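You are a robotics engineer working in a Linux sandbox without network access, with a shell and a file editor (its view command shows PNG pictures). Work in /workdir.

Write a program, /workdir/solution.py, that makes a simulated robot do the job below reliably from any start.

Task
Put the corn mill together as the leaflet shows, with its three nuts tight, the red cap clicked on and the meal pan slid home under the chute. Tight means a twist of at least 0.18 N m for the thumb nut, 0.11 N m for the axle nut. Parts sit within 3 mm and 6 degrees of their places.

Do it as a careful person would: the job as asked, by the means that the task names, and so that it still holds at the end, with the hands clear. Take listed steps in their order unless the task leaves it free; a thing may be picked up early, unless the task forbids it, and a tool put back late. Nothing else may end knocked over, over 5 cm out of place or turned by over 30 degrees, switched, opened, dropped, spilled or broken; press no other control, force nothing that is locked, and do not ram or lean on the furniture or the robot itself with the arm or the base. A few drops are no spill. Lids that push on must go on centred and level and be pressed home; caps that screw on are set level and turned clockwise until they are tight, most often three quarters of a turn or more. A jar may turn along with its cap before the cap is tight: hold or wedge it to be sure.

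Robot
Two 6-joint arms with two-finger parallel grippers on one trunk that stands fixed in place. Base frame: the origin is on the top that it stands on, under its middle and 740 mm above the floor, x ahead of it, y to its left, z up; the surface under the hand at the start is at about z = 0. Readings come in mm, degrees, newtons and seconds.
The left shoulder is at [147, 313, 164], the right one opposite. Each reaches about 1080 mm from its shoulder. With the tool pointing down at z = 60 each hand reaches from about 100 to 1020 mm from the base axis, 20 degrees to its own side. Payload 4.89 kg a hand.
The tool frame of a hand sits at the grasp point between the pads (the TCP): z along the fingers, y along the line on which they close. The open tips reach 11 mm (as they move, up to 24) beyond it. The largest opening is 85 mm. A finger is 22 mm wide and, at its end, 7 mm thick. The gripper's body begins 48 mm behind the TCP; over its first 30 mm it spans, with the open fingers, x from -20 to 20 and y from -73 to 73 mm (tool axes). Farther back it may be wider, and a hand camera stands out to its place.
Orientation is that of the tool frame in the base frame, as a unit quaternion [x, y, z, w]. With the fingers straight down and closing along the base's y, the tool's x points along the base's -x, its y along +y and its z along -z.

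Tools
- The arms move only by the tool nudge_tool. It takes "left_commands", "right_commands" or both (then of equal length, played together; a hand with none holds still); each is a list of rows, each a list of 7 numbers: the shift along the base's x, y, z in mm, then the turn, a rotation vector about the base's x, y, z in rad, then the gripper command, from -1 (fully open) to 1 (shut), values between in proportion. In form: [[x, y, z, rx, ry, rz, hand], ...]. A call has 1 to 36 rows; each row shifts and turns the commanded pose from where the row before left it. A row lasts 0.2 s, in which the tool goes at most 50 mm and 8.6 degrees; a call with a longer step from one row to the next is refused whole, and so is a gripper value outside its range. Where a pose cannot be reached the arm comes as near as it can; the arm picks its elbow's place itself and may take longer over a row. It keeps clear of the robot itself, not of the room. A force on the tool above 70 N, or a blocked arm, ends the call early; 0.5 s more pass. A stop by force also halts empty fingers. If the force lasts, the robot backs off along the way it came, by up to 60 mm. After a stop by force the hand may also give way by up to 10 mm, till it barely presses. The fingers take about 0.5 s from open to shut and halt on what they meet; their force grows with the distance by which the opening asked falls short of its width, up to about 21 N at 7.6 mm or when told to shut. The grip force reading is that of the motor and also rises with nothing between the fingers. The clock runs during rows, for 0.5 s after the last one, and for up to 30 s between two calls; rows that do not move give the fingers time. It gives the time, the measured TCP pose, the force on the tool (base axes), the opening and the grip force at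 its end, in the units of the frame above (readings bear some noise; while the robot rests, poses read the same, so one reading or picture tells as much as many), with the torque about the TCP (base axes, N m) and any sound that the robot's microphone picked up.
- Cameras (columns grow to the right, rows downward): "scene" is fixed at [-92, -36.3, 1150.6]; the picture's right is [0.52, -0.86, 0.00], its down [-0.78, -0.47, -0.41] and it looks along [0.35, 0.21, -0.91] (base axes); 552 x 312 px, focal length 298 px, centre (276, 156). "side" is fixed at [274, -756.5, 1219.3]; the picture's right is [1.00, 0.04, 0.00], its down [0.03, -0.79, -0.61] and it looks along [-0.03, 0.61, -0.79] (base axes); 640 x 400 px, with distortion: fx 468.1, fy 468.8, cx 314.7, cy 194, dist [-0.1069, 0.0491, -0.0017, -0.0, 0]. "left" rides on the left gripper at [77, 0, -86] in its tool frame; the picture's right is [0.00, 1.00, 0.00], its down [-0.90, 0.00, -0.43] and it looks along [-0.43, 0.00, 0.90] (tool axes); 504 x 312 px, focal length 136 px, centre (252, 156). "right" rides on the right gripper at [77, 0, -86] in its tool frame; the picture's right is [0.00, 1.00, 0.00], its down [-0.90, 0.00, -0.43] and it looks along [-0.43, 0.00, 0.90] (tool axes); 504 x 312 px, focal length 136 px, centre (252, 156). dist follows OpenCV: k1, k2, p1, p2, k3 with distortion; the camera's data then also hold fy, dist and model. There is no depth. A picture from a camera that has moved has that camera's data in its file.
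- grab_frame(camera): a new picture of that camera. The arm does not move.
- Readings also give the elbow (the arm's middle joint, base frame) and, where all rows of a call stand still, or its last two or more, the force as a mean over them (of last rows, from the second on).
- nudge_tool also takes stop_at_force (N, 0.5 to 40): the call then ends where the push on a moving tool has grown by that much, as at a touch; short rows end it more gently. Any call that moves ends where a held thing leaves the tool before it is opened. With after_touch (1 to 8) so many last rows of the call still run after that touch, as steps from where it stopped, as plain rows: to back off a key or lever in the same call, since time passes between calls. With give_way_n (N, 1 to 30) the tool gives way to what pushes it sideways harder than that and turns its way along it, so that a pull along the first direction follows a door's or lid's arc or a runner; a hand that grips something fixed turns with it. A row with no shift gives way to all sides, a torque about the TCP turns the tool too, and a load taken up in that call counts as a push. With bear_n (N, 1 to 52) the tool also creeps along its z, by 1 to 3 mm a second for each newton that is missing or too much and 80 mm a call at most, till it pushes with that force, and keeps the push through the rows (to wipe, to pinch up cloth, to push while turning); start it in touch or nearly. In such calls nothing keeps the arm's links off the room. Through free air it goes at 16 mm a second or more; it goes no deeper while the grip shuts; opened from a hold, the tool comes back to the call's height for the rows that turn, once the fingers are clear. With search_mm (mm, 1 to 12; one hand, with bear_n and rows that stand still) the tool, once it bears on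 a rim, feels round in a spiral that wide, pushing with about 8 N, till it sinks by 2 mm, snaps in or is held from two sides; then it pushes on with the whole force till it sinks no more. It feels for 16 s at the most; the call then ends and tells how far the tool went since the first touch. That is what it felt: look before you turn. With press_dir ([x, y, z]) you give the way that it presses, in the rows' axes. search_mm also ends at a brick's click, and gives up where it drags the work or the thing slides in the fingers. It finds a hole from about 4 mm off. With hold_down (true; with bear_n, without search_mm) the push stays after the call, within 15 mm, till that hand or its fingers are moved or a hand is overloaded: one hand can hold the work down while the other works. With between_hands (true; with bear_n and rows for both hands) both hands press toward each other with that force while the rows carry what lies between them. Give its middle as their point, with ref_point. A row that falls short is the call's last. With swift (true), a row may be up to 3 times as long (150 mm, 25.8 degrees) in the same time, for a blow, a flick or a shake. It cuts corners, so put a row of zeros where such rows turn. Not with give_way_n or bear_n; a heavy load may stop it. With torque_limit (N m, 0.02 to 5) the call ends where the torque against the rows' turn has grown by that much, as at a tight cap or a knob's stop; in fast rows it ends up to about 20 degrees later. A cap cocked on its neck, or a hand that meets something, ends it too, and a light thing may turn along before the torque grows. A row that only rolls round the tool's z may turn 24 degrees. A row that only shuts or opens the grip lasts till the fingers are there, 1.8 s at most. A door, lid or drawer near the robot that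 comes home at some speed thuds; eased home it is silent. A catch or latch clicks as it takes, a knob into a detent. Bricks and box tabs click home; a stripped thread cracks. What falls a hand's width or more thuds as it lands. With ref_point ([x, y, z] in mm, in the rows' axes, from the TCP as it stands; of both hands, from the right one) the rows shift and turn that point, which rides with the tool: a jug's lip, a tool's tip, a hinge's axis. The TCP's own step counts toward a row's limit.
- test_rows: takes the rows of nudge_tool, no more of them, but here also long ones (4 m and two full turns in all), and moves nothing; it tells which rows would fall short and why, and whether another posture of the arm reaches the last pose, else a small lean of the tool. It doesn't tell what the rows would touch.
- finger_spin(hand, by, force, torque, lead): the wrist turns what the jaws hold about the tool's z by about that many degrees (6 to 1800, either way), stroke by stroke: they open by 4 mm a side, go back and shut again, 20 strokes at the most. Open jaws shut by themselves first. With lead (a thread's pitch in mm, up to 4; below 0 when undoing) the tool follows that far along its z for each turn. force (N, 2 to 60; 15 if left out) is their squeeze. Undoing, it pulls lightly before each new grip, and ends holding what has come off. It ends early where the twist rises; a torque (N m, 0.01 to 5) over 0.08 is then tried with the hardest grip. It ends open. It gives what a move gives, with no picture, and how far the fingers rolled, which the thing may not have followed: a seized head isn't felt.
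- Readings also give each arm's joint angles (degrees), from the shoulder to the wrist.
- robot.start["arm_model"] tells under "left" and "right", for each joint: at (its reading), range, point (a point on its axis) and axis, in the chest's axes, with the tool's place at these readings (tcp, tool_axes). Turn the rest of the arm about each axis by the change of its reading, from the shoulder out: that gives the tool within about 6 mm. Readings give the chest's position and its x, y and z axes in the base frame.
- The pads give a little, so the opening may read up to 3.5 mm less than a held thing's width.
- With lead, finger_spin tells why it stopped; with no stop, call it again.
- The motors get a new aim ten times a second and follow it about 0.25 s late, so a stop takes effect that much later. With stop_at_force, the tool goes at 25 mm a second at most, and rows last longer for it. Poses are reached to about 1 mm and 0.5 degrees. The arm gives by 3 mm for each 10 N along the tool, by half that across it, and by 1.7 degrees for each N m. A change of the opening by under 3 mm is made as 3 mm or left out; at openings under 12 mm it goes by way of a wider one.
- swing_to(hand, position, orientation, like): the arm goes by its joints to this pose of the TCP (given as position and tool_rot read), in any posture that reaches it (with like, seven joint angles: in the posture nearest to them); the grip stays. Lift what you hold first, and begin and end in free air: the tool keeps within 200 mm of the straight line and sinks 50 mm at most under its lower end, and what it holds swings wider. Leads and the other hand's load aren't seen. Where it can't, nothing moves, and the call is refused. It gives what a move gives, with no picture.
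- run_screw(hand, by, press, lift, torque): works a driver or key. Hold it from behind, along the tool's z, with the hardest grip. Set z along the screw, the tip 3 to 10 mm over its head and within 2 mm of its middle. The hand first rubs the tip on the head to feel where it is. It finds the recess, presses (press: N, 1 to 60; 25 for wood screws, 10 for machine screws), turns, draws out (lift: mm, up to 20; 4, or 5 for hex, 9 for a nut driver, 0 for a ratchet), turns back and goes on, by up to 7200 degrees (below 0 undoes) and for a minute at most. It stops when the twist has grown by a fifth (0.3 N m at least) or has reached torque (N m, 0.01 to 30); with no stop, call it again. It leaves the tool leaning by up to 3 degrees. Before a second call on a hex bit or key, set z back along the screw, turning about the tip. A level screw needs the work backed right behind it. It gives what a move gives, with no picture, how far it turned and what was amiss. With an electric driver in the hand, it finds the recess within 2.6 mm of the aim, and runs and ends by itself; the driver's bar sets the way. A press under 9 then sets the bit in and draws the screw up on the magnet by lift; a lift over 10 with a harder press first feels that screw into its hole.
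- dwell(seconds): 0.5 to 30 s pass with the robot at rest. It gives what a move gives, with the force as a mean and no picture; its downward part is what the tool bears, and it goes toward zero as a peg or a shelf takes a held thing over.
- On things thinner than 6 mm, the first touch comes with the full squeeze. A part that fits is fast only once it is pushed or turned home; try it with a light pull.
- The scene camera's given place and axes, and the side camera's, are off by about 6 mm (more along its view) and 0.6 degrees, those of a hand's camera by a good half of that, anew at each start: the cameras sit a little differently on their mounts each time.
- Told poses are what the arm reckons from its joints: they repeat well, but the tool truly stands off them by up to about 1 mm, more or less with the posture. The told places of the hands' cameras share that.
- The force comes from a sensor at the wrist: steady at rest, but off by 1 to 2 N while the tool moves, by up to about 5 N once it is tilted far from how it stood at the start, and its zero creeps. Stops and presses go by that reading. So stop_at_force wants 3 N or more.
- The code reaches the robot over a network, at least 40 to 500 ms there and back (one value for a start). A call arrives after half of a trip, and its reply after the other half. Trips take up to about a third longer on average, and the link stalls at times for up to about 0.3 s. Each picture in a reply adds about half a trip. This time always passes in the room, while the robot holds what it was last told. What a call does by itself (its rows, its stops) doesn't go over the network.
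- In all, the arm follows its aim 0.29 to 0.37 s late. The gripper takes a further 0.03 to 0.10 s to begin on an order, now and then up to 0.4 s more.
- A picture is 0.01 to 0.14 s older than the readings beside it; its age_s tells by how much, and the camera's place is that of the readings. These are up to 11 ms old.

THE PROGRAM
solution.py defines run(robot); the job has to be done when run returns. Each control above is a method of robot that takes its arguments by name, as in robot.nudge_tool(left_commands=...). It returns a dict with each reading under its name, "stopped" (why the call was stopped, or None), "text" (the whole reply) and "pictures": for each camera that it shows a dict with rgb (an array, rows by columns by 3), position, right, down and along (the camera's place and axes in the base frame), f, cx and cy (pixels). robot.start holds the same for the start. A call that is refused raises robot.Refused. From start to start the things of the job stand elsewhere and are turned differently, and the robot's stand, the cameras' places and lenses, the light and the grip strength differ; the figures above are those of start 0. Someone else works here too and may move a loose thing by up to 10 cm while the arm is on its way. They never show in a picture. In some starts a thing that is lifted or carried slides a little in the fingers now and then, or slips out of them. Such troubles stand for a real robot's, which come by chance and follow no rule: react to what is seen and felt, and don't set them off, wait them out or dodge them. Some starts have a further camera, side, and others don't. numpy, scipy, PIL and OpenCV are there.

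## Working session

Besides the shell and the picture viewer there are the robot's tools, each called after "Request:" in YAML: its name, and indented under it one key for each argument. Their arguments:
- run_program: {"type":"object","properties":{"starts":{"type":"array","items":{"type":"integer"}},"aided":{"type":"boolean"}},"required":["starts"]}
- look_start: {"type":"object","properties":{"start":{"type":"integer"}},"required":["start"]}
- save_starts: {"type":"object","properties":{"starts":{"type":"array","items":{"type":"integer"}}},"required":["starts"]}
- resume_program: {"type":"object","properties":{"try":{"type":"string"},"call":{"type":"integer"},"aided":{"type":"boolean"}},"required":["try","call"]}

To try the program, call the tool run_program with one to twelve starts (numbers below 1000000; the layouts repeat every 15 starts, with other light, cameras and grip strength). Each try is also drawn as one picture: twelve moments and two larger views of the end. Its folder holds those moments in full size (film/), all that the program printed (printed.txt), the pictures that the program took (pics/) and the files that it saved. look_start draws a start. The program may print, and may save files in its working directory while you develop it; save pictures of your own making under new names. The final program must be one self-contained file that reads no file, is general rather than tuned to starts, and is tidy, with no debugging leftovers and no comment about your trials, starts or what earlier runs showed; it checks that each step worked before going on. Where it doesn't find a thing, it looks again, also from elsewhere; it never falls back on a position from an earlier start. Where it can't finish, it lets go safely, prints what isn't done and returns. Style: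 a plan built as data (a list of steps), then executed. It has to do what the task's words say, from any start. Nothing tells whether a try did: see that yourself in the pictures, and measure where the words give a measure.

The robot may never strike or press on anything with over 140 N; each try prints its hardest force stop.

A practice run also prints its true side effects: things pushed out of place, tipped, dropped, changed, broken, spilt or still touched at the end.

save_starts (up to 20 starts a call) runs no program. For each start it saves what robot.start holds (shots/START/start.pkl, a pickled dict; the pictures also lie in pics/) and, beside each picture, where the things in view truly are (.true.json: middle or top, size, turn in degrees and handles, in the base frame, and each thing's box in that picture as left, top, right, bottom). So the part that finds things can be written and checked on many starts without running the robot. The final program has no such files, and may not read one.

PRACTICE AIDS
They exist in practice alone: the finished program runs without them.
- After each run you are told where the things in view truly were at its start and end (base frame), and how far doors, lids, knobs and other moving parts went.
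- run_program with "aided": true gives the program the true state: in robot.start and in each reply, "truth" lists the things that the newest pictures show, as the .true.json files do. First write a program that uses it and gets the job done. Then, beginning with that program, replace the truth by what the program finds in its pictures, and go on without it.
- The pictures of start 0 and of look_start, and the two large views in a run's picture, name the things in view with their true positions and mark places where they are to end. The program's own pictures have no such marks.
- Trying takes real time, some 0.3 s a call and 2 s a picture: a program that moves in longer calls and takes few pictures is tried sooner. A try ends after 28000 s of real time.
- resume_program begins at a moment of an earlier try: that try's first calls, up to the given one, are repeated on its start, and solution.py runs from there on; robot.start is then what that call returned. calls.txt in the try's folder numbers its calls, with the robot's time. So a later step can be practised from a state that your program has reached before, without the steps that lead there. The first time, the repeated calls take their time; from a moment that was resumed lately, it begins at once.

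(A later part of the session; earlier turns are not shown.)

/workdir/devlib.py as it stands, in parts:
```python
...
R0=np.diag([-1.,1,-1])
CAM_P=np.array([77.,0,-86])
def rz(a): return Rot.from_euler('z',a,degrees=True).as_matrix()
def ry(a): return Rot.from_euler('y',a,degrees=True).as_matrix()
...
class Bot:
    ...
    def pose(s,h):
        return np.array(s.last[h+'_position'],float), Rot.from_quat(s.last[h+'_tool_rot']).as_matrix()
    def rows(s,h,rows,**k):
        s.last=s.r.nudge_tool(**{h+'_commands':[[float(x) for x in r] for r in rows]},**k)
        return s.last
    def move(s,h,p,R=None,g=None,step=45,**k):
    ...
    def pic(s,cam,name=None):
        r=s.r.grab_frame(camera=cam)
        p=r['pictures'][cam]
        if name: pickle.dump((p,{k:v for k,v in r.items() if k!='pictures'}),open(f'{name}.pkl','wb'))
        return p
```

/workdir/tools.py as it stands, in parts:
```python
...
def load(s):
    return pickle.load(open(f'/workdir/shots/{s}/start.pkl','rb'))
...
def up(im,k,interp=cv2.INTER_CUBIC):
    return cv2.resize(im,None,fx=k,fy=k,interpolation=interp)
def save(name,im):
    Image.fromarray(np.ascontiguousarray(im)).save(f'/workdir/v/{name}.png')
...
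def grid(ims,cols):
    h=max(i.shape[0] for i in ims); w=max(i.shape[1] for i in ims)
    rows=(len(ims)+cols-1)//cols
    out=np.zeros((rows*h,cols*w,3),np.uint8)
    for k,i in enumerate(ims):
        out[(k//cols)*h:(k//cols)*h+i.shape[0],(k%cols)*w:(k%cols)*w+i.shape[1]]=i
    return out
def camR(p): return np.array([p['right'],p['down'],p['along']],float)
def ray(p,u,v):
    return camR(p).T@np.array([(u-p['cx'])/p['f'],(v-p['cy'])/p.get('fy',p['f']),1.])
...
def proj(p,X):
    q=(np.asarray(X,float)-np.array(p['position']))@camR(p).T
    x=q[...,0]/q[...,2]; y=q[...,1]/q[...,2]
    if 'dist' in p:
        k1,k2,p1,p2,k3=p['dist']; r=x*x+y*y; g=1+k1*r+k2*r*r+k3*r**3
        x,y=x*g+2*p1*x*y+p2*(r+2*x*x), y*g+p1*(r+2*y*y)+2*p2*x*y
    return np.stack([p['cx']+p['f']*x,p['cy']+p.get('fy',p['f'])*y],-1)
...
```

View /workdir/v/a.png

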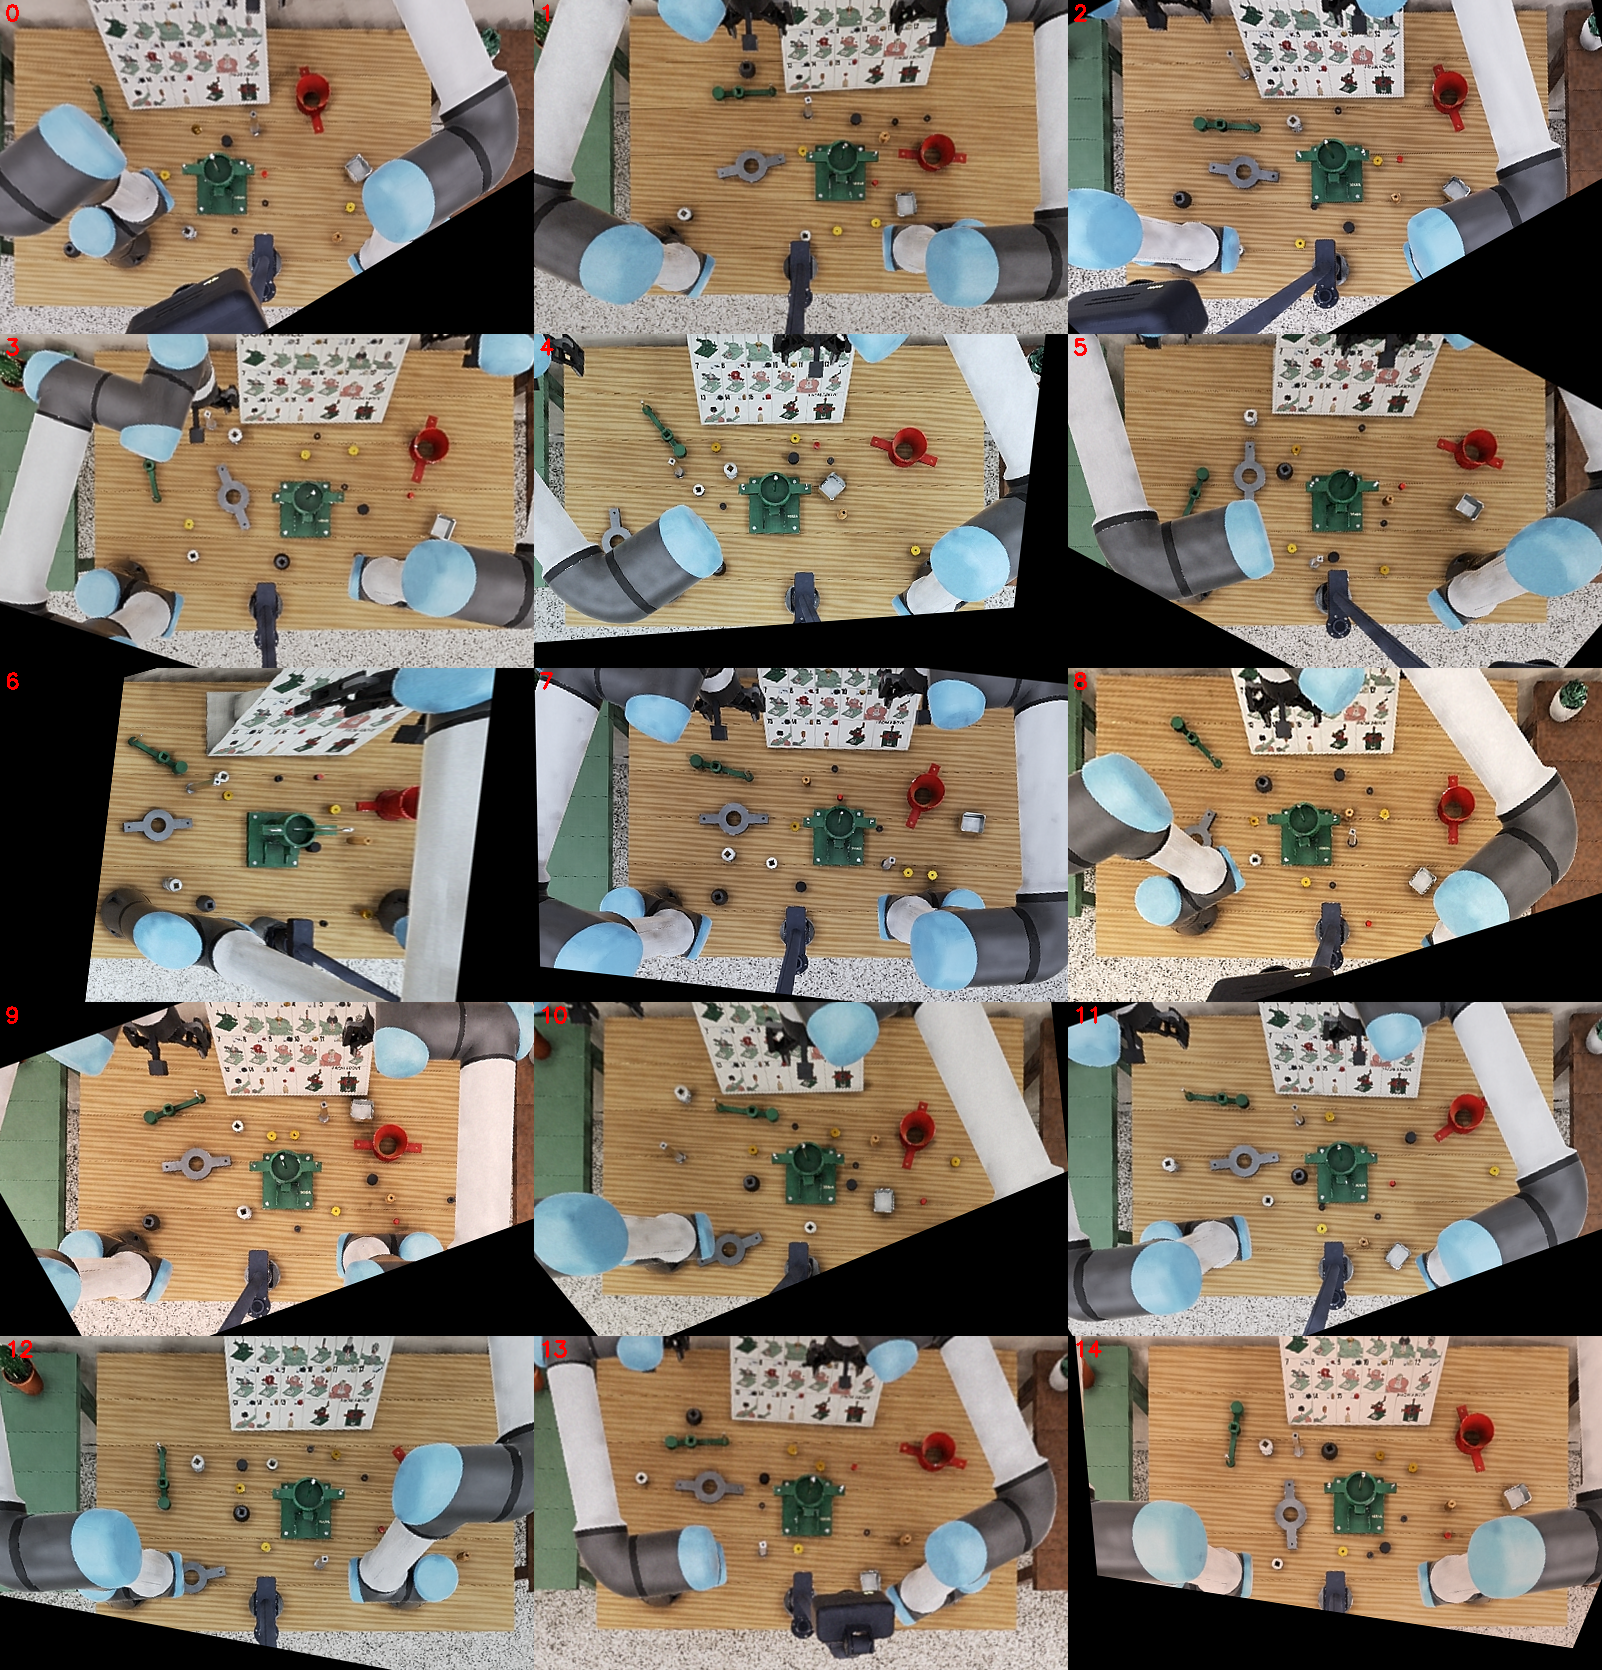

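```bash
cd /workdir; cat devlib.py > solution.py; cat >> solution.py <<'EOF'
def run(robot):
    b=Bot(robot)
    b.move('right',[420,-420,420],R0)
    b.move('left',[400,300,420],R0)
    m=np.array([265,130,0.])
    k=0
    for psi in (0,90,0,-90,-179):
        R=rz(psi)@R0
        r=b.move('left',m+[0,0,270]-R@[40,0,0],R)
        print(r['left_position'],r['stopped'],r['left_joint angles'])
        b.pic('left',f'm{k}'); k+=1
    b.move('left',m+[0,0,300],rz(-90)@R0)
    # tilted views from the left side and from the front
    for psi,tilt,dist,z in ((-90,30,190,130),(-90,35,190,70),(-45,30,190,130),(-45,35,200,70)):
        R=rz(psi)@ry(-tilt)@R0
        cam=m+rz(psi)@[-dist-60,0,z+20]
        p=cam-R@CAM_P
        b.move('left',[p[0],p[1],280],R)
        r=b.move('left',p,R)
        print(r['left_position'],r['stopped'],r['left_joint angles'])
        b.pic('left',f'm{k}'); k+=1
        b.move('left',[p[0],p[1],280],R)
    b.move('left',[420,420,420],R0)
    for psi,tilt,dist,z in ((90,30,190,130),(90,35,190,70),(45,30,190,130),(45,35,200,70)):
        R=rz(psi)@ry(-tilt)@R0
        cam=m+rz(psi)@[-dist-60,0,z+20]
        p=cam-R@CAM_P
        b.move('right',[p[0],p[1],280],R)
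        r=b.move('right',p,R)
        print(r['right_position'],r['stopped'],r['right_joint angles'])
        b.pic('right',f'm{k}'); k+=1
        b.move('right',[p[0],p[1],280],R)
EOF
```

```text
(no output)
```

Request:
run_program:
  starts: [0]

```text
start 0: the program ran to its end; ended at 69 s after 46 calls; force stops 0; side effects: none; picture: runs/004_start0/film.png
truly, at the start (base frame, mm): thrust ring middle [404.0, 208.0, 4.0], turned 159.0 degrees; square drive sleeve middle [405.0, 29.0, 50.0], turned -20.0 degrees; cone burr middle [42.0, 580.0, 12.0], turned -32.0 degrees; feed worm middle [92.0, 226.0, 19.0], turned -26.0 degrees; burr ring middle [253.0, 459.0, 6.0], turned -106.0 degrees; corn hopper middle [494.0, -139.0, 28.0], turned -166.0 degrees; stud spacer middle [183.0, 0.0, 4.0], turned 69.0 degrees; spacing collar middle [191.0, 292.0, 8.0], turned -46.0 degrees; mill crank middle [442.0, 479.0, 29.0], turned 18.0 degrees; crank grip middle [78.0, -215.0, 20.0], turned -32.0 degrees; meal pan middle [280.0, -275.0, 16.0], turned 132.0 degrees; thumb nut middle [264.0, 299.0, 8.0], turned -78.0 degrees; thumb nut middle [169.0, -255.0, 8.0], turned -39.0 degrees; grip cap middle [270.0, 2.0, 7.0], turned 57.0 degrees; axle nut middle [367.0, 115.0, 10.0], turned 155.0 degrees; leaflet middle [570.0, 202.0, 133.0], turned -87.0 degrees
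truly, at the end (base frame, mm): thrust ring middle [404.0, 208.0, 4.0], turned 159.0 degrees; square drive sleeve middle [405.0, 29.0, 50.0], turned -20.0 degrees; feed worm middle [92.0, 226.0, 19.0], turned -26.0 degrees; burr ring middle [253.0, 459.0, 6.0], turned -106.0 degrees; corn hopper middle [494.0, -139.0, 28.0], turned -166.0 degrees; stud spacer middle [99.0, 91.0, 4.0], turned -108.0 degrees; stud spacer middle [183.0, 0.0, 4.0], turned 69.0 degrees; spacing collar middle [191.0, 292.0, 8.0], turned -46.0 degrees; mill crank middle [442.0, 479.0, 29.0], turned 18.0 degrees; crank grip middle [78.0, -215.0, 20.0], turned -32.0 degrees; meal pan middle [280.0, -275.0, 16.0], turned 132.0 degrees; thumb nut middle [264.0, 299.0, 8.0], turned -78.0 degrees; thumb nut middle [169.0, -255.0, 8.0], turned -39.0 degrees; grip cap middle [270.0, 2.0, 7.0], turned 57.0 degrees; axle nut middle [367.0, 115.0, 10.0], turned 155.0 degrees; leaflet middle [570.0, 202.0, 133.0], turned -87.0 degrees
[304.8, 130.4, 269.9] None [29.3, -18.2, 0.0, 116.3, 98.1, 90.2, 29.3]
[265.9, 169.7, 269.5] None [26.1, -27.7, 0.0, 122.0, 94.7, 90.0, 116.2]
[305.3, 130.1, 269.8] None [29.1, -18.1, 0.0, 116.3, 98.2, 90.0, 29.1]
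[264.7, 90.5, 270.3] None [37.8, -16.9, 0.0, 115.5, 98.6, 89.8, -52.4]
[225.1, 128.6, 270.1] None [36.8, -25.7, 0.0, 120.8, 95.2, 89.9, -142.4]
[264.7, 270.1, 198.2] None [-32.0, -50.6, 0.0, 140.0, 72.3, 65.2, -126.0]
[265.4, 267.3, 209.0] None [-36.6, -50.3, 0.0, 138.8, 65.6, 62.7, -132.3]
[255.4, 263.7, 279.9] None [-39.6, -53.3, 0.0, 128.7, 53.5, 62.7, -130.8]
[255.4, 263.7, 279.9] None [-39.6, -53.3, 0.0, 128.7, 53.5, 62.7, -130.8]
[264.5, -10.3, 115.2] None [32.2, -3.9, 0.0, 142.4, 155.9, 64.6, -53.8]
[264.2, -7.7, 63.3] None [30.2, 7.7, 0.0, 147.8, 174.9, 60.3, -54.6]
[165.5, 29.6, 113.6] None [65.4, 2.1, 0.0, 140.9, 171.4, 100.2, 18.0]
[160.0, 25.7, 63.4] None [67.1, 14.2, 0.0, 146.0, 193.2, 102.6, 18.5]
```

```bash
cd /workdir; python3 -c "
from tools import *
ims=[pickle.load(open(f'runs/004_start0/m{k}.pkl','rb'))[0]['rgb'] for k in range(13)]
ims=[i if k<5 else i[::-1,::-1] for k,i in enumerate(ims)]
save('a',grid([ims[k] for k in (0,1,3,4,5,7,9,10,11,12)],3))
"
```

```text
(no output)
```

View /workdir/v/a.png

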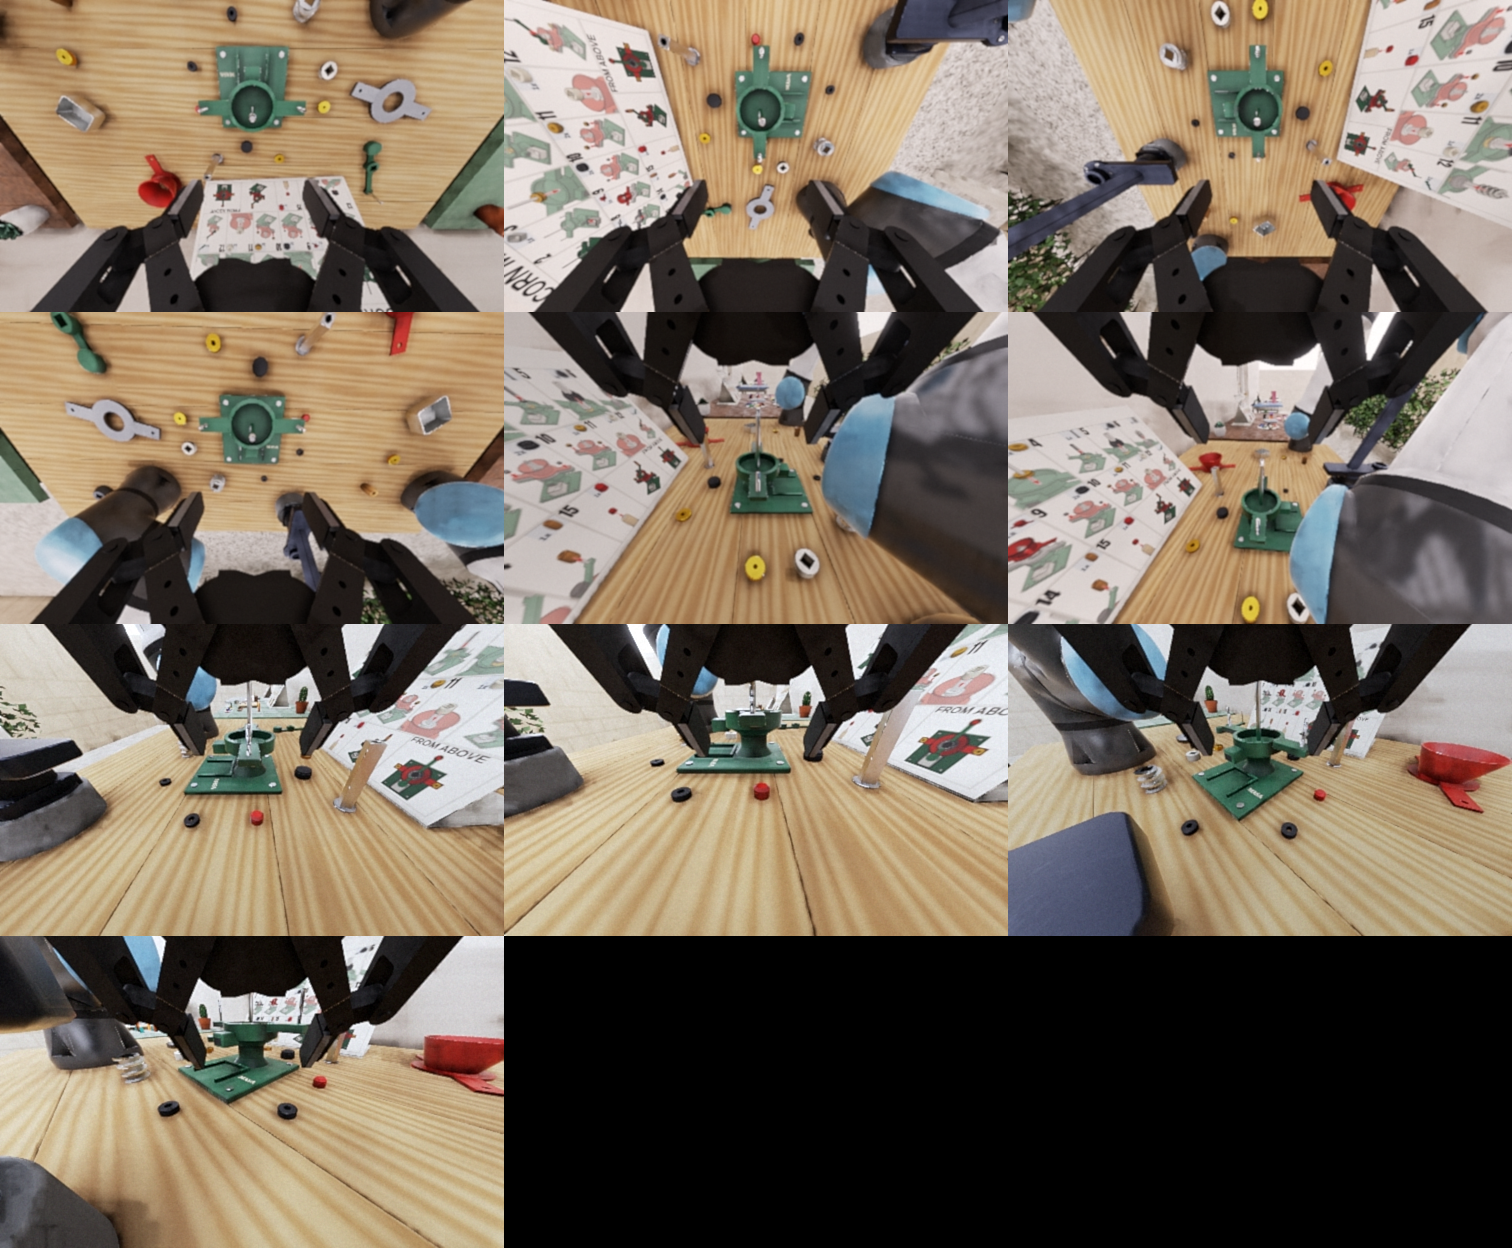

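```bash
cd /workdir; cat >> tools.py <<'EOF'
def pk(f): return pickle.load(open(f,'rb'))[0]
def crop(p,u0,u1,v0,v1,k,lines=(),flip=False,step=10,gain=1.):
    im=p['rgb'][v0:v1,u0:u1]
    if gain!=1: im=(255*(im/255.)**(1/gain)).astype(np.uint8)
    im=np.ascontiguousarray(up(im,k))
    for L in lines:
        col=(255,0,255)
        if isinstance(L,tuple): L,col=L
        q=(proj(p,L)+OFF-[u0,v0])*k
        if len(q)==1: cv2.circle(im,tuple(np.round((q[0]-.5)*16).astype(int)),40,col,1,cv2.LINE_AA,4)
        else: cv2.polylines(im,[np.round((q-.5)*16).astype(np.int32)],False,col,1,cv2.LINE_AA,4)
    for u in range(-(-u0//step)*step,u1,step):
        x=int((u-u0)*k); cv2.line(im,(x,0),(x,6),(0,255,255),1); cv2.putText(im,str(u),(x+2,14),0,.35,(0,255,255),1)
    for v in range(-(-v0//step)*step,v1,step):
        y=int((v-v0)*k); cv2.line(im,(0,y),(6,y),(0,255,255),1); cv2.putText(im,str(v),(8,y+4),0,.35,(0,255,255),1)
    return im
OFF=0.
def tri(obs):
    A=np.zeros((3,3)); b=np.zeros(3)
    for p,u,v in obs:
        d=ray(p,u,v); d/=np.linalg.norm(d); M=np.eye(3)-np.outer(d,d); A+=M; b+=M@p['position']
    X=np.linalg.solve(A,b)
    return X,[np.round(proj(p,X)-[u,v],1) for p,u,v in obs]
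EOF
python3 -c "
from tools import *
P=[pk(f'runs/004_start0/m{k}.pkl') for k in range(13)]
save('a',grid([crop(P[0],190,315,35,140,6),crop(P[9],210,335,130,270,6),crop(P[10],205,340,150,270,6),crop(P[11],190,325,110,260,6)],2))
"
```

```text
(no output)
```

View /workdir/v/a.png

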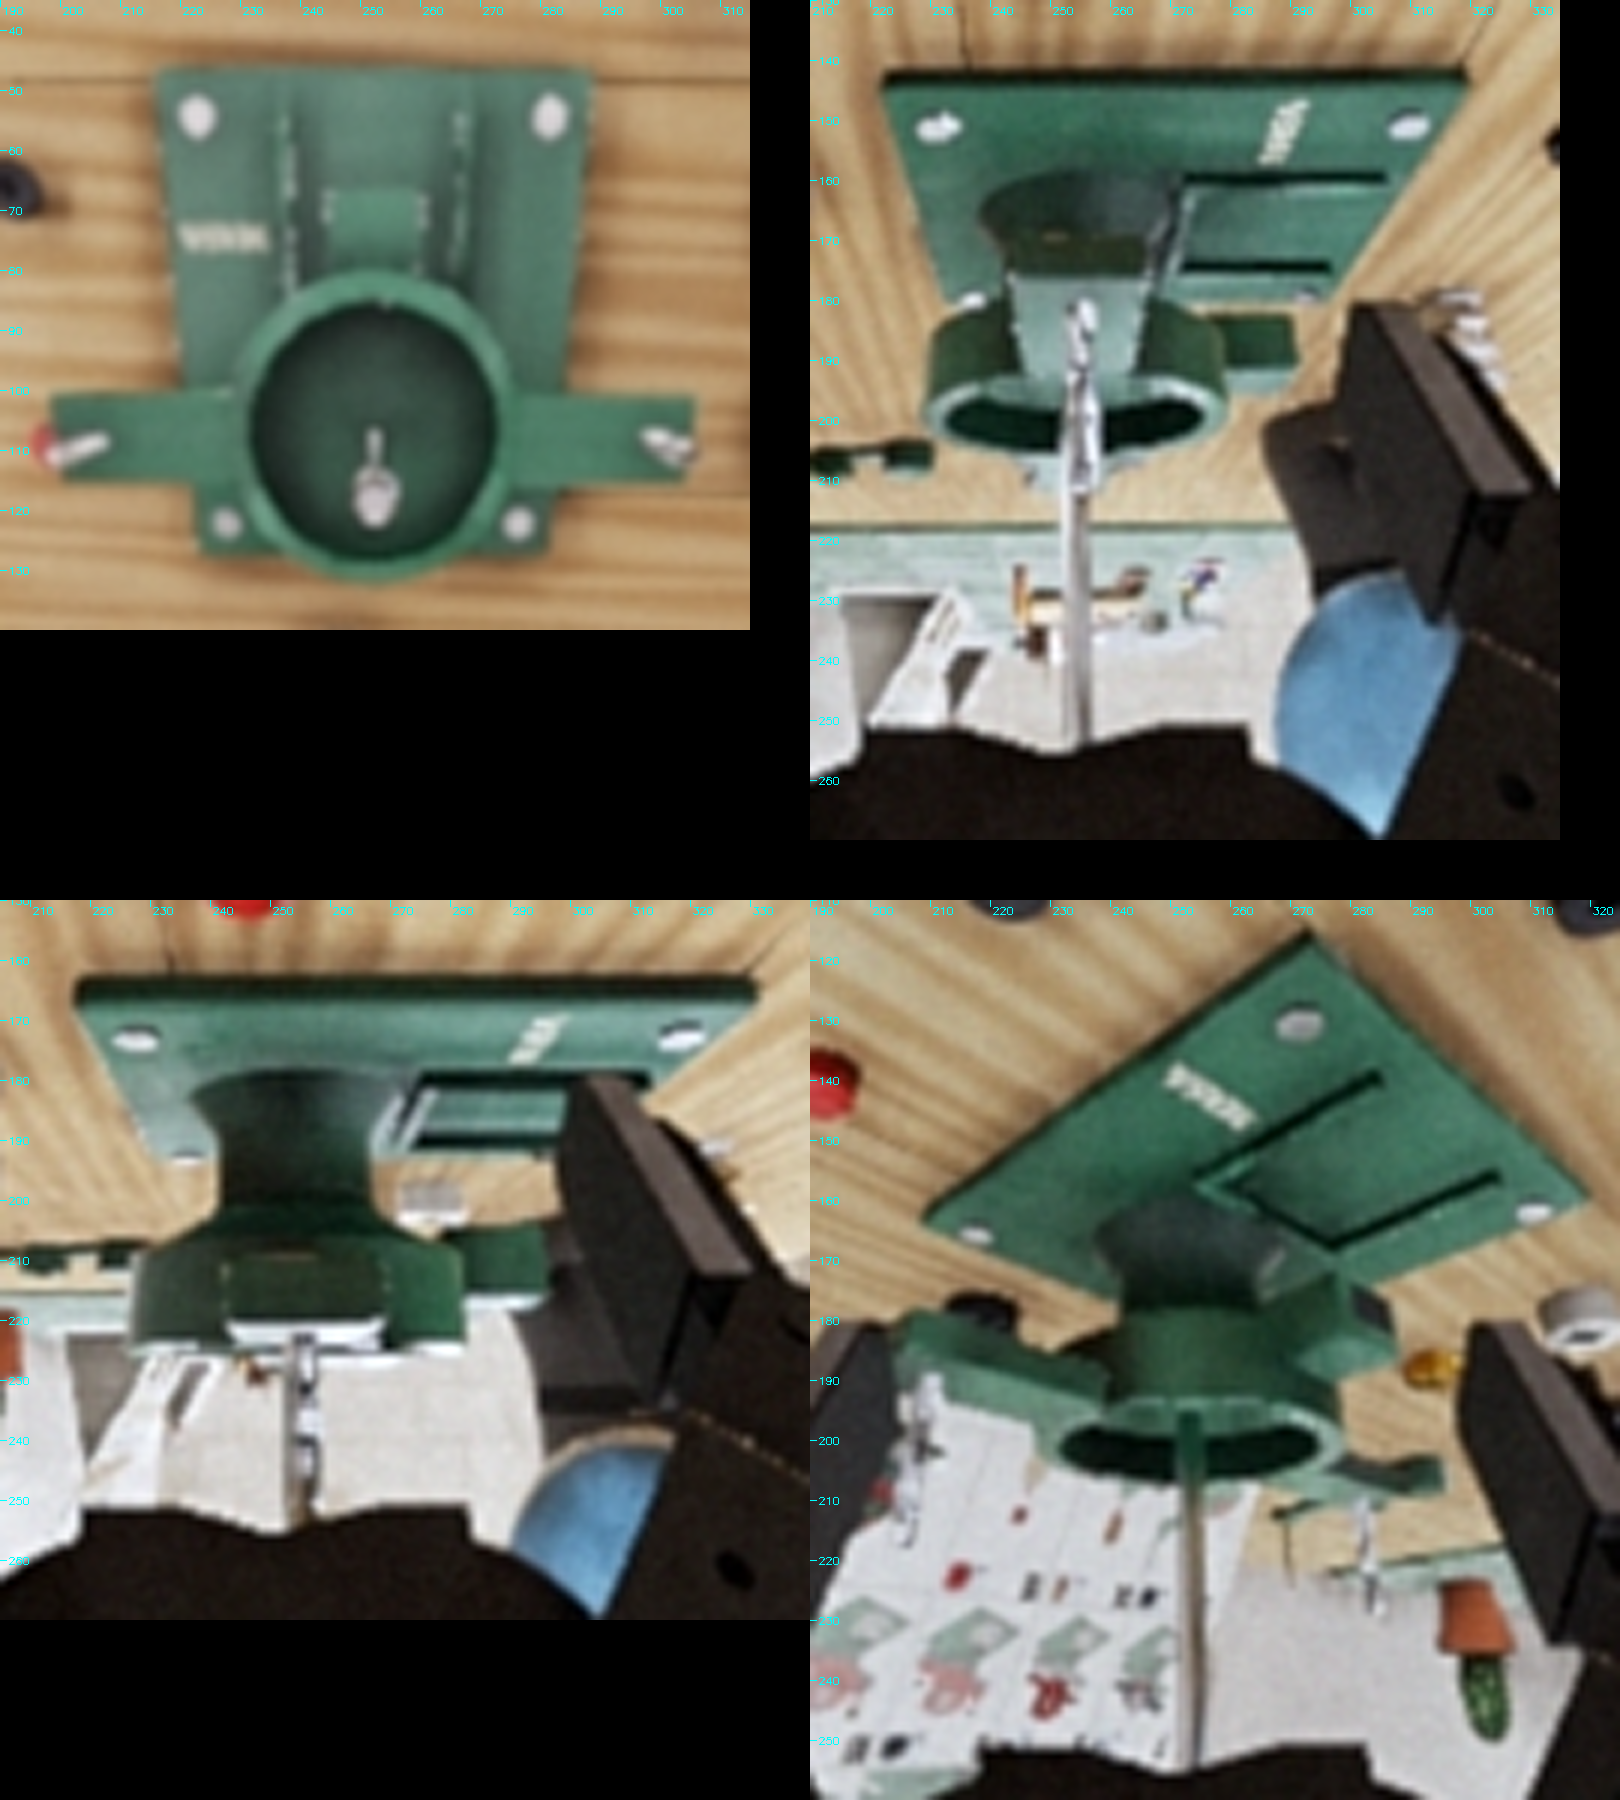

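```bash
cd /workdir; python3 -c "
from tools import *
P=[pk(f'runs/004_start0/m{k}.pkl') for k in range(13)]
save('a',grid([crop(P[1],210,320,35,170,6),crop(P[3],195,305,35,170,6),crop(P[4],190,315,70,160,6),crop(P[5],185,295,100,230,6)],2))
"
```

```text
(no output)
```

View /workdir/v/a.png

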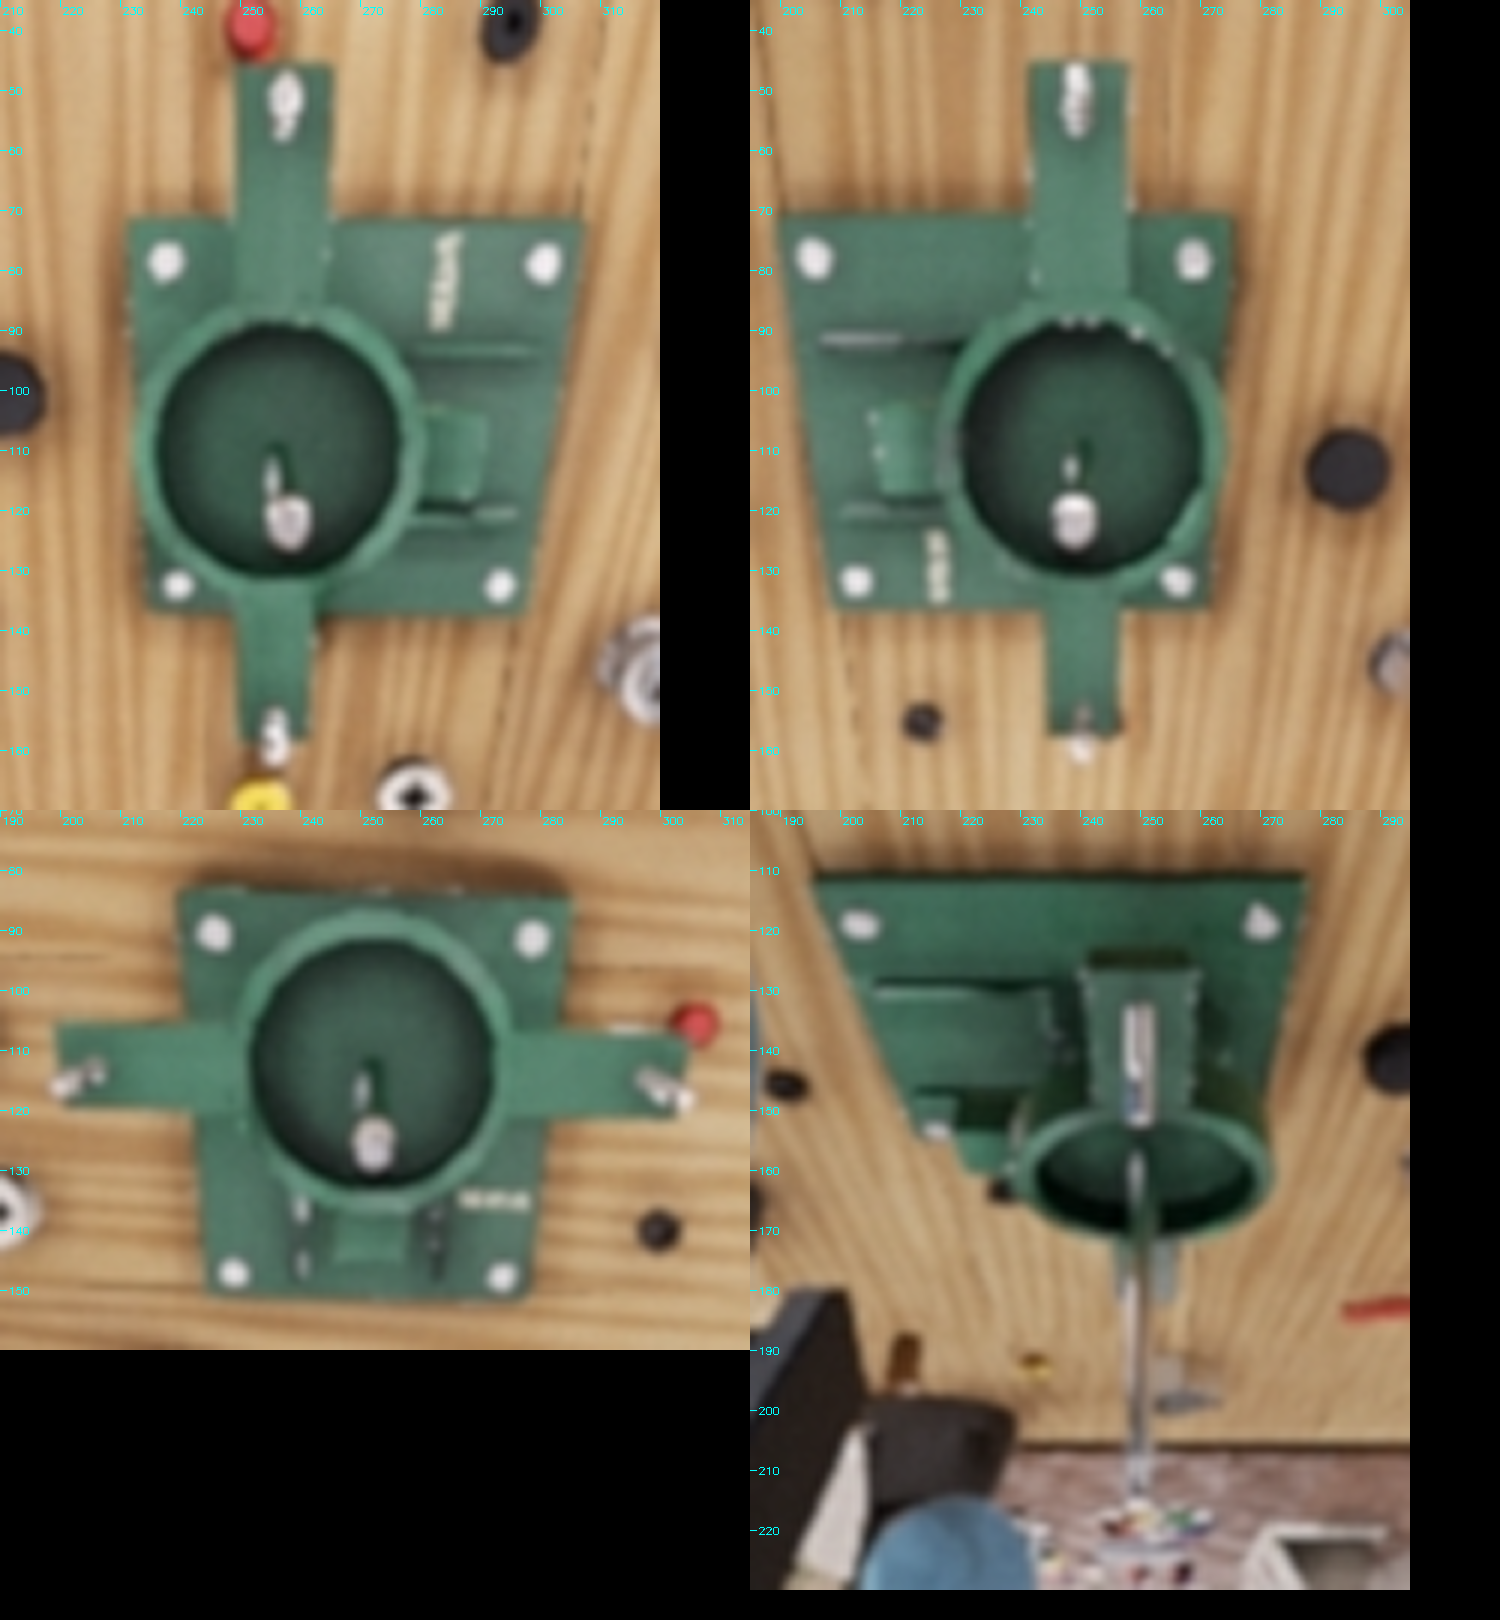

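```bash
cd /workdir; cat > ba0.py <<'EOF'
from tools import *
from scipy.optimize import least_squares
from scipy.spatial.transform import Rotation as Rot
P=[pk(f'runs/004_start0/m{k}.pkl') for k in range(13)]
obs={
'sFR':{0:(223,54.3),1:(300.5,78.7),3:(212.7,131.8),4:(273.7,147.9),5:(216,153.5),9:(309.7,151.3),10:(303.5,173.3),11:(271.7,130.8)},
'sFL':{0:(281.5,54.3),1:(293.2,132.7),3:(205.7,78.2),4:(229,147.3),5:(203.3,119),11:(310.7,162.3)},
'sBR':{0:(227.8,122.2),1:(237.7,78.7),3:(266.2,131.8),4:(278.8,91.5),9:(231.5,151.3),10:(227.5,173.5),11:(217.5,166)},
'sBL':{0:(276.5,122.2),1:(239.6,132.5),3:(269,78.4),4:(225.8,90.6),5:(270.3,118.6),10:(236.3,193)},
'pFR':{0:(216,46.5),1:(307.3,71.3),3:(208.8,136.7),4:(277.7,152.2),9:(319.5,144.2),10:(316.3,167)},
'pFL':{0:(288.7,46.3),1:(297.7,137.7),3:(199.5,70.5),4:(224.6,151.4)},
'pBR':{0:(223.3,127),1:(231,71.3),3:(271.3,136.5),4:(285.3,84.7),9:(222,144.3),10:(217.2,167)},
'pBL':{0:(281.3,127),1:(234.5,137.3),3:(275.7,70.7),4:(219.5,83.7)},
'eRF':{0:(198.3,100.7),1:(265.6,45.5),3:(244.7,157.5),4:(303,121.5),9:(267.7,176.5),10:(254.5,220)},
'eRB':{0:(200.5,114.8),1:(249,45.5),3:(256.3,157.5),4:(305,107.7),9:(241.8,176.5),10:(227.5,220)},
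'eLF':{0:(305.7,101),1:(261.3,158.3),3:(241.6,45.3),4:(201,119.3),5:(240.2,126.8)},
'eLB':{0:(304,115),1:(249.8,158.3),3:(258,45.3),4:(199,105.5),5:(259.7,126.6)},
'axle':{0:(252.3,119),1:(258.2,123),3:(249,122.7),4:(252.3,126.3),5:(249.5,215)},
'studR':{0:(199.7,110.3),3:(250.3,160),4:(303.8,118.2),9:(255,212),11:(206,217.5)},
'studL':{0:(304,110.5),1:(255.7,160.7),4:(200.5,116),5:(249.7,152),11:(284.5,228.5)},
'railR':{9:(305.5,160.8),11:(285,140.3),1:(298.5,93.3),3:(210,120.2)},
'railL':{9:(296.8,175.3),11:(305,157),1:(296.5,120.5),3:(206.5,91.5),5:(205.5,130.5)},
'chuteR':{0:(243.7,66.3),1:(291,103.5),3:(216.5,117.3),4:(257.3,145.3),9:(291.3,191),10:(281.5,215.8)},
'chuteL':{0:(260.8,66.3),1:(289.5,118.3),3:(214.5,102.3),4:(245.5,145)},
}
for o in obs.values():
    if 10 in o: o[10]=(o[10][0]+(0 if o is obs['sBR'] or o is obs['pBR'] or o is obs['sBL'] else 15),o[10][1])
names=list(obs)
def corr(p,c):
    q=dict(p); R=camR(p); q['position']=np.array(p['position'])+R.T@c[:3]
    R2=Rot.from_rotvec(np.radians(c[3:])).as_matrix().T@R
    q['right'],q['down'],q['along']=R2; return q
X0=np.array([tri([(P[k],*uv) for k,uv in obs[n].items()])[0] for n in names])
def res(x):
    X=x[12:].reshape(-1,3); r=[x[:3]/3,x[3:6]/.35,x[6:9]/3,x[9:12]/.35]
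    for n,Xi in zip(names,X):
        for k,uv in obs[n].items():
            r.append((proj(corr(P[k],x[:6] if k<9 else x[6:12]),Xi)-uv)/.3)
    return np.concatenate(r)
s=least_squares(res,np.r_[np.zeros(12),X0.ravel()],loss='soft_l1')
print(s.x[:12].round(2), np.median(abs(s.fun))*.3)
for n,Xi in zip(names,s.x[12:].reshape(-1,3)): print(n,Xi.round(1),[np.round(np.abs(proj(corr(P[k],s.x[:6] if k<9 else s.x[6:12]),Xi)-uv).max(),1).item() for k,uv in obs[n].items()])
EOF
python3 ba0.py
```

```text
[-1.1   0.88  3.51 -0.03  0.05 -0.16  0.49 -0.27 -4.61 -0.23  0.15  0.21] 0.1517498712607619
sFR [162.6  69.   13.6] [0.0, 0.2, 0.1, 0.2, 0.3, 0.2, 0.1, 0.1]
sFL [162.4 189.   14.1] [0.2, 0.2, 0.1, 0.1, 0.2, 0.1]
sBR [300.1  69.1  13.3] [0.1, 0.3, 0.2, 0.1, 0.8, 0.5, 0.6]
sBL [300.  189.3  12.6] [0.2, 0.3, 0.4, 0.3, 0.2, 0.1]
pFR [149.1  55.1   9.2] [0.2, 0.2, 0.1, 0.4, 0.3, 0.1]
pFL [148.3 203.1   9.7] [0.2, 0.3, 0.7, 0.2]
pBR [313.9  55.3   8.4] [0.2, 0.3, 0.1, 0.2, 0.4, 0.2]
pBL [313.2 202.9  11.9] [0.4, 0.2, 0.4, 0.3]
eRF [246.3  28.1  80.4] [0.3, 0.2, 0.4, 0.4, 1.8, 0.3]
eRB [273.3  28.2  80.2] [0.5, 0.1, 0.4, 0.3, 1.9, 0.1]
eLF [246.6 230.   79.9] [0.4, 0.2, 0.1, 0.3, 1.0]
eLB [272.9 230.3  79.8] [0.4, 0.2, 0.1, 0.2, 1.3]
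axle [260.  129.2 186.4] [0.6, 0.6, 0.1, 0.3, 0.5]
studR [259.8  42.  118.4] [0.3, 0.2, 0.5, 0.2, 0.2]
studL [259.6 216.3 117.8] [0.6, 0.4, 0.1, 0.1, 1.0]
railR [160.4  98.6  14.7] [0.1, 0.1, 1.3, 0.2]
railL [160.  160.1  16.6] [0.4, 0.2, 0.8, 1.3, 0.3]
chuteR [191.2 115.5  68.1] [1.0, 0.2, 0.4, 0.6, 0.7, 0.4]
chuteL [190.8 143.8  70. ] [0.1, 0.4, 0.3, 0.7]
```

```bash
cd /workdir; cat devlib.py > solution.py; cat >> solution.py <<'EOF'
def run(robot):
    b=Bot(robot)
    T=robot.start['truth']
    print(type(T))
    T=T['things'] if isinstance(T,dict) else T
    b.move('right',[420,-420,420],R0)
    b.move('left',[380,150,330],R0)
    R=rz(90)@ry(-64.5)@R0
    b.move('right',np.array([380,-100,370])-R@CAM_P,R)
    print(b.last['right_position'])
    b.pic('right','g_side')
    b.move('left',[380,100,330],rz(-90)@R0)
    for w in (85,60,40,20,0):
        g=1-2*w/85
        b.rows('left',[[0,0,0,0,0,0,g]]*3); print(w,b.last['left_gripper_width'],b.last['left_gripper_force'])
        b.pic('right',f'g_{w}'); b.pic('left',f'gl_{w}')
    b.move('left',[380,150,330],R0,g=-1)
    b.move('right',[420,-420,420],R0)
    b.move('left',[420,420,420],R0)
    m=np.array([290,-85,0.])
    for h,home in (('left',[420,420,420]),('right',[420,-420,420])):
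        for k,(psi,off,z) in enumerate(((0,[60,0,0],250),(90,[40,0,0],225),(0,[0,100,0],225),(-90,[40,0,0],225),(0,[-40,-100,0],225))):
            R=rz(psi)@R0
            r=b.move(h,m+[0,0,z]-R@off,R)
            b.pic(h,f'mill_{h}{k}')
        b.move(h,home,R0)
    for i,t in enumerate(T):
        c=np.array(t['centre']); n=t['name'].replace(' ','_')
        if n=='leaflet': continue
        h='left' if c[1]>-30 else 'right'
        top=t['foot_top_z'][1]
        for k,(psi,off,dz) in enumerate(((0,55,22),(90 if h=='right' else -90,0,22))):
            R=rz(psi)@R0
            z=top+dz
            if t['size'][0]>100: z=90
            for o in T:
                if o is not t and np.hypot(*(np.array(o['centre'])-c)[:2])<120 and o['name']!='leaflet': z=max(z,o['foot_top_z'][1]+15)
            if np.hypot(*(c-m)[:2])<200: z=max(z,90)
            if np.hypot(*c[:2])<200: z=max(z,130)
            p=c-R@[off,0,0]
            q=b.pose(h)[0]
            b.move(h,[q[0],q[1],230])
            b.move(h,[p[0],p[1],230],R)
            r=b.move(h,[p[0],p[1],z],R)
            print(n,k,np.round(np.array(r[h+'_position'])-[p[0],p[1],z],1),z)
            b.pic(h,f'p_{n}_{i}_{k}')
        q=b.pose(h)[0]
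        b.move(h,[q[0],q[1],250])
        b.move(h,[420,420 if h=='left' else -420,300],R0)
EOF
```

```text
(no output)
```

Request:
run_program:
  starts: [14]
  aided: true

```text
start 14: the program ran to its end; ended at 331 s after 205 calls; force stops 1, the hardest at 70 N; side effects: none; picture: runs/005_start14/film.png
truly, at the start (base frame, mm): thrust ring middle [144.0, -22.0, 4.0], turned 157.0 degrees; square drive sleeve middle [445.0, 110.0, 50.0], turned 84.0 degrees; cone burr middle [444.0, 17.0, 12.0], turned 25.0 degrees; feed worm middle [449.0, 203.0, 19.0], turned -36.0 degrees; burr ring middle [253.0, 133.0, 6.0], turned 3.0 degrees; corn hopper middle [482.0, -406.0, 28.0], turned 17.0 degrees; stud spacer middle [134.0, -104.0, 4.0], turned 95.0 degrees; stud spacer middle [242.0, -206.0, 4.0], turned 164.0 degrees; spacing collar middle [106.0, 172.0, 8.0], turned 72.0 degrees; mill crank middle [491.0, 301.0, 29.0], turned 172.0 degrees; crank grip middle [277.0, -338.0, 20.0], turned -119.0 degrees; meal pan middle [302.0, -534.0, 16.0], turned -153.0 degrees; thumb nut middle [392.0, -230.0, 8.0], turned 7.0 degrees; thumb nut middle [428.0, -134.0, 8.0], turned 136.0 degrees; grip cap middle [192.0, -336.0, 7.0], turned -129.0 degrees; axle nut middle [155.0, -149.0, 10.0], turned -176.0 degrees
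truly, at the end (base frame, mm): thrust ring middle [144.0, -22.0, 4.0], turned 157.0 degrees; square drive sleeve middle [445.0, 110.0, 50.0], turned 84.0 degrees; cone burr middle [444.0, 17.0, 12.0], turned 25.0 degrees; feed worm middle [449.0, 203.0, 19.0], turned -36.0 degrees; burr ring middle [253.0, 133.0, 6.0], turned 3.0 degrees; corn hopper middle [482.0, -406.0, 28.0], turned 17.0 degrees; stud spacer middle [134.0, -104.0, 4.0], turned 95.0 degrees; stud spacer middle [242.0, -206.0, 4.0], turned 164.0 degrees; spacing collar middle [106.0, 172.0, 8.0], turned 72.0 degrees; mill crank middle [539.0, 269.0, 29.0], turned 173.0 degrees; crank grip middle [277.0, -338.0, 20.0], turned -119.0 degrees; meal pan middle [302.0, -534.0, 16.0], turned -153.0 degrees; thumb nut middle [392.0, -230.0, 8.0], turned 7.0 degrees; thumb nut middle [428.0, -134.0, 8.0], turned 136.0 degrees; grip cap middle [192.0, -336.0, 7.0], turned -129.0 degrees; axle nut middle [155.0, -149.0, 10.0], turned -176.0 degrees
<class 'list'>
[380.0, 10.2, 402.9]
85 85.3 0.0
60 60.5 0.0
40 40.3 0.1
20 20.5 0.1
0 0.0 24.9
thrust_ring 0 [ 0.6 -0.7 -0.4] 130
thrust_ring 1 [ 0.4 -0.2 -0.4] 130
square_drive_sleeve 0 [ 0.3 -0.3 -0.3] 122.0
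square_drive_sleeve 1 [0.4 0.1 0.1] 122.0
cone_burr 0 [0.9 0.8 0.1] 115.0
cone_burr 1 [-0.4  0.  -0.1] 115.0
feed_worm 0 [ 0.4  0.1 -0.4] 115.0
feed_worm 1 [-0.6 -0.1  0.1] 115.0
burr_ring 0 [ 0.1  0.1 -0.6] 90
burr_ring 1 [-0.2 -0.3  0.6] 90
corn_hopper 0 [ 0.  -0.2  0.5] 90
corn_hopper 1 [-0.6 -0.5  0.5] 90
stud_spacer 0 [-0.3  0.6  0.4] 130
stud_spacer 1 [-0.5  0.8  0. ] 130
STOP stopped in row 4 (right hand): the force on the tool passed its limit at 70 N (the readings are from after the stop); the commanded pose is now the measured one
stud_spacer 0 [ 0.7  1.1 36.5] 90
stud_spacer 1 [ 0.5 -0.2 -0.5] 90
spacing_collar 0 [0.2 0.3 0.2] 38.0
spacing_collar 1 [-0.3  0.6  0.5] 38.0
mill_crank 0 [-0.2 -1.4  0.2] 90
mill_crank 1 [0.4 0.1 0.1] 90
crank_grip 0 [ 0.3  0.  -0.4] 62.0
crank_grip 1 [ 0.  -0.2  0.5] 62.0
meal_pan 0 [-0.5 -0.2 -0.1] 54.0
meal_pan 1 [-1.   0.2 -0.4] 54.0
thumb_nut 0 [-0.4  0.  -0.2] 90
thumb_nut 1 [-0.3 -0.1  0.9] 90
thumb_nut 0 [ 0.4 -0.5  0.3] 90
thumb_nut 1 [ 0.3 -0.3  0.5] 90
grip_cap 0 [ 0.2  0.6 74. ] 55.0
grip_cap 1 [ 23.5   0.  175.6] 55.0
axle_nut 0 [ 0.2 -0.4 -0.3] 90
axle_nut 1 [-0.1  0.   0.4] 90
```

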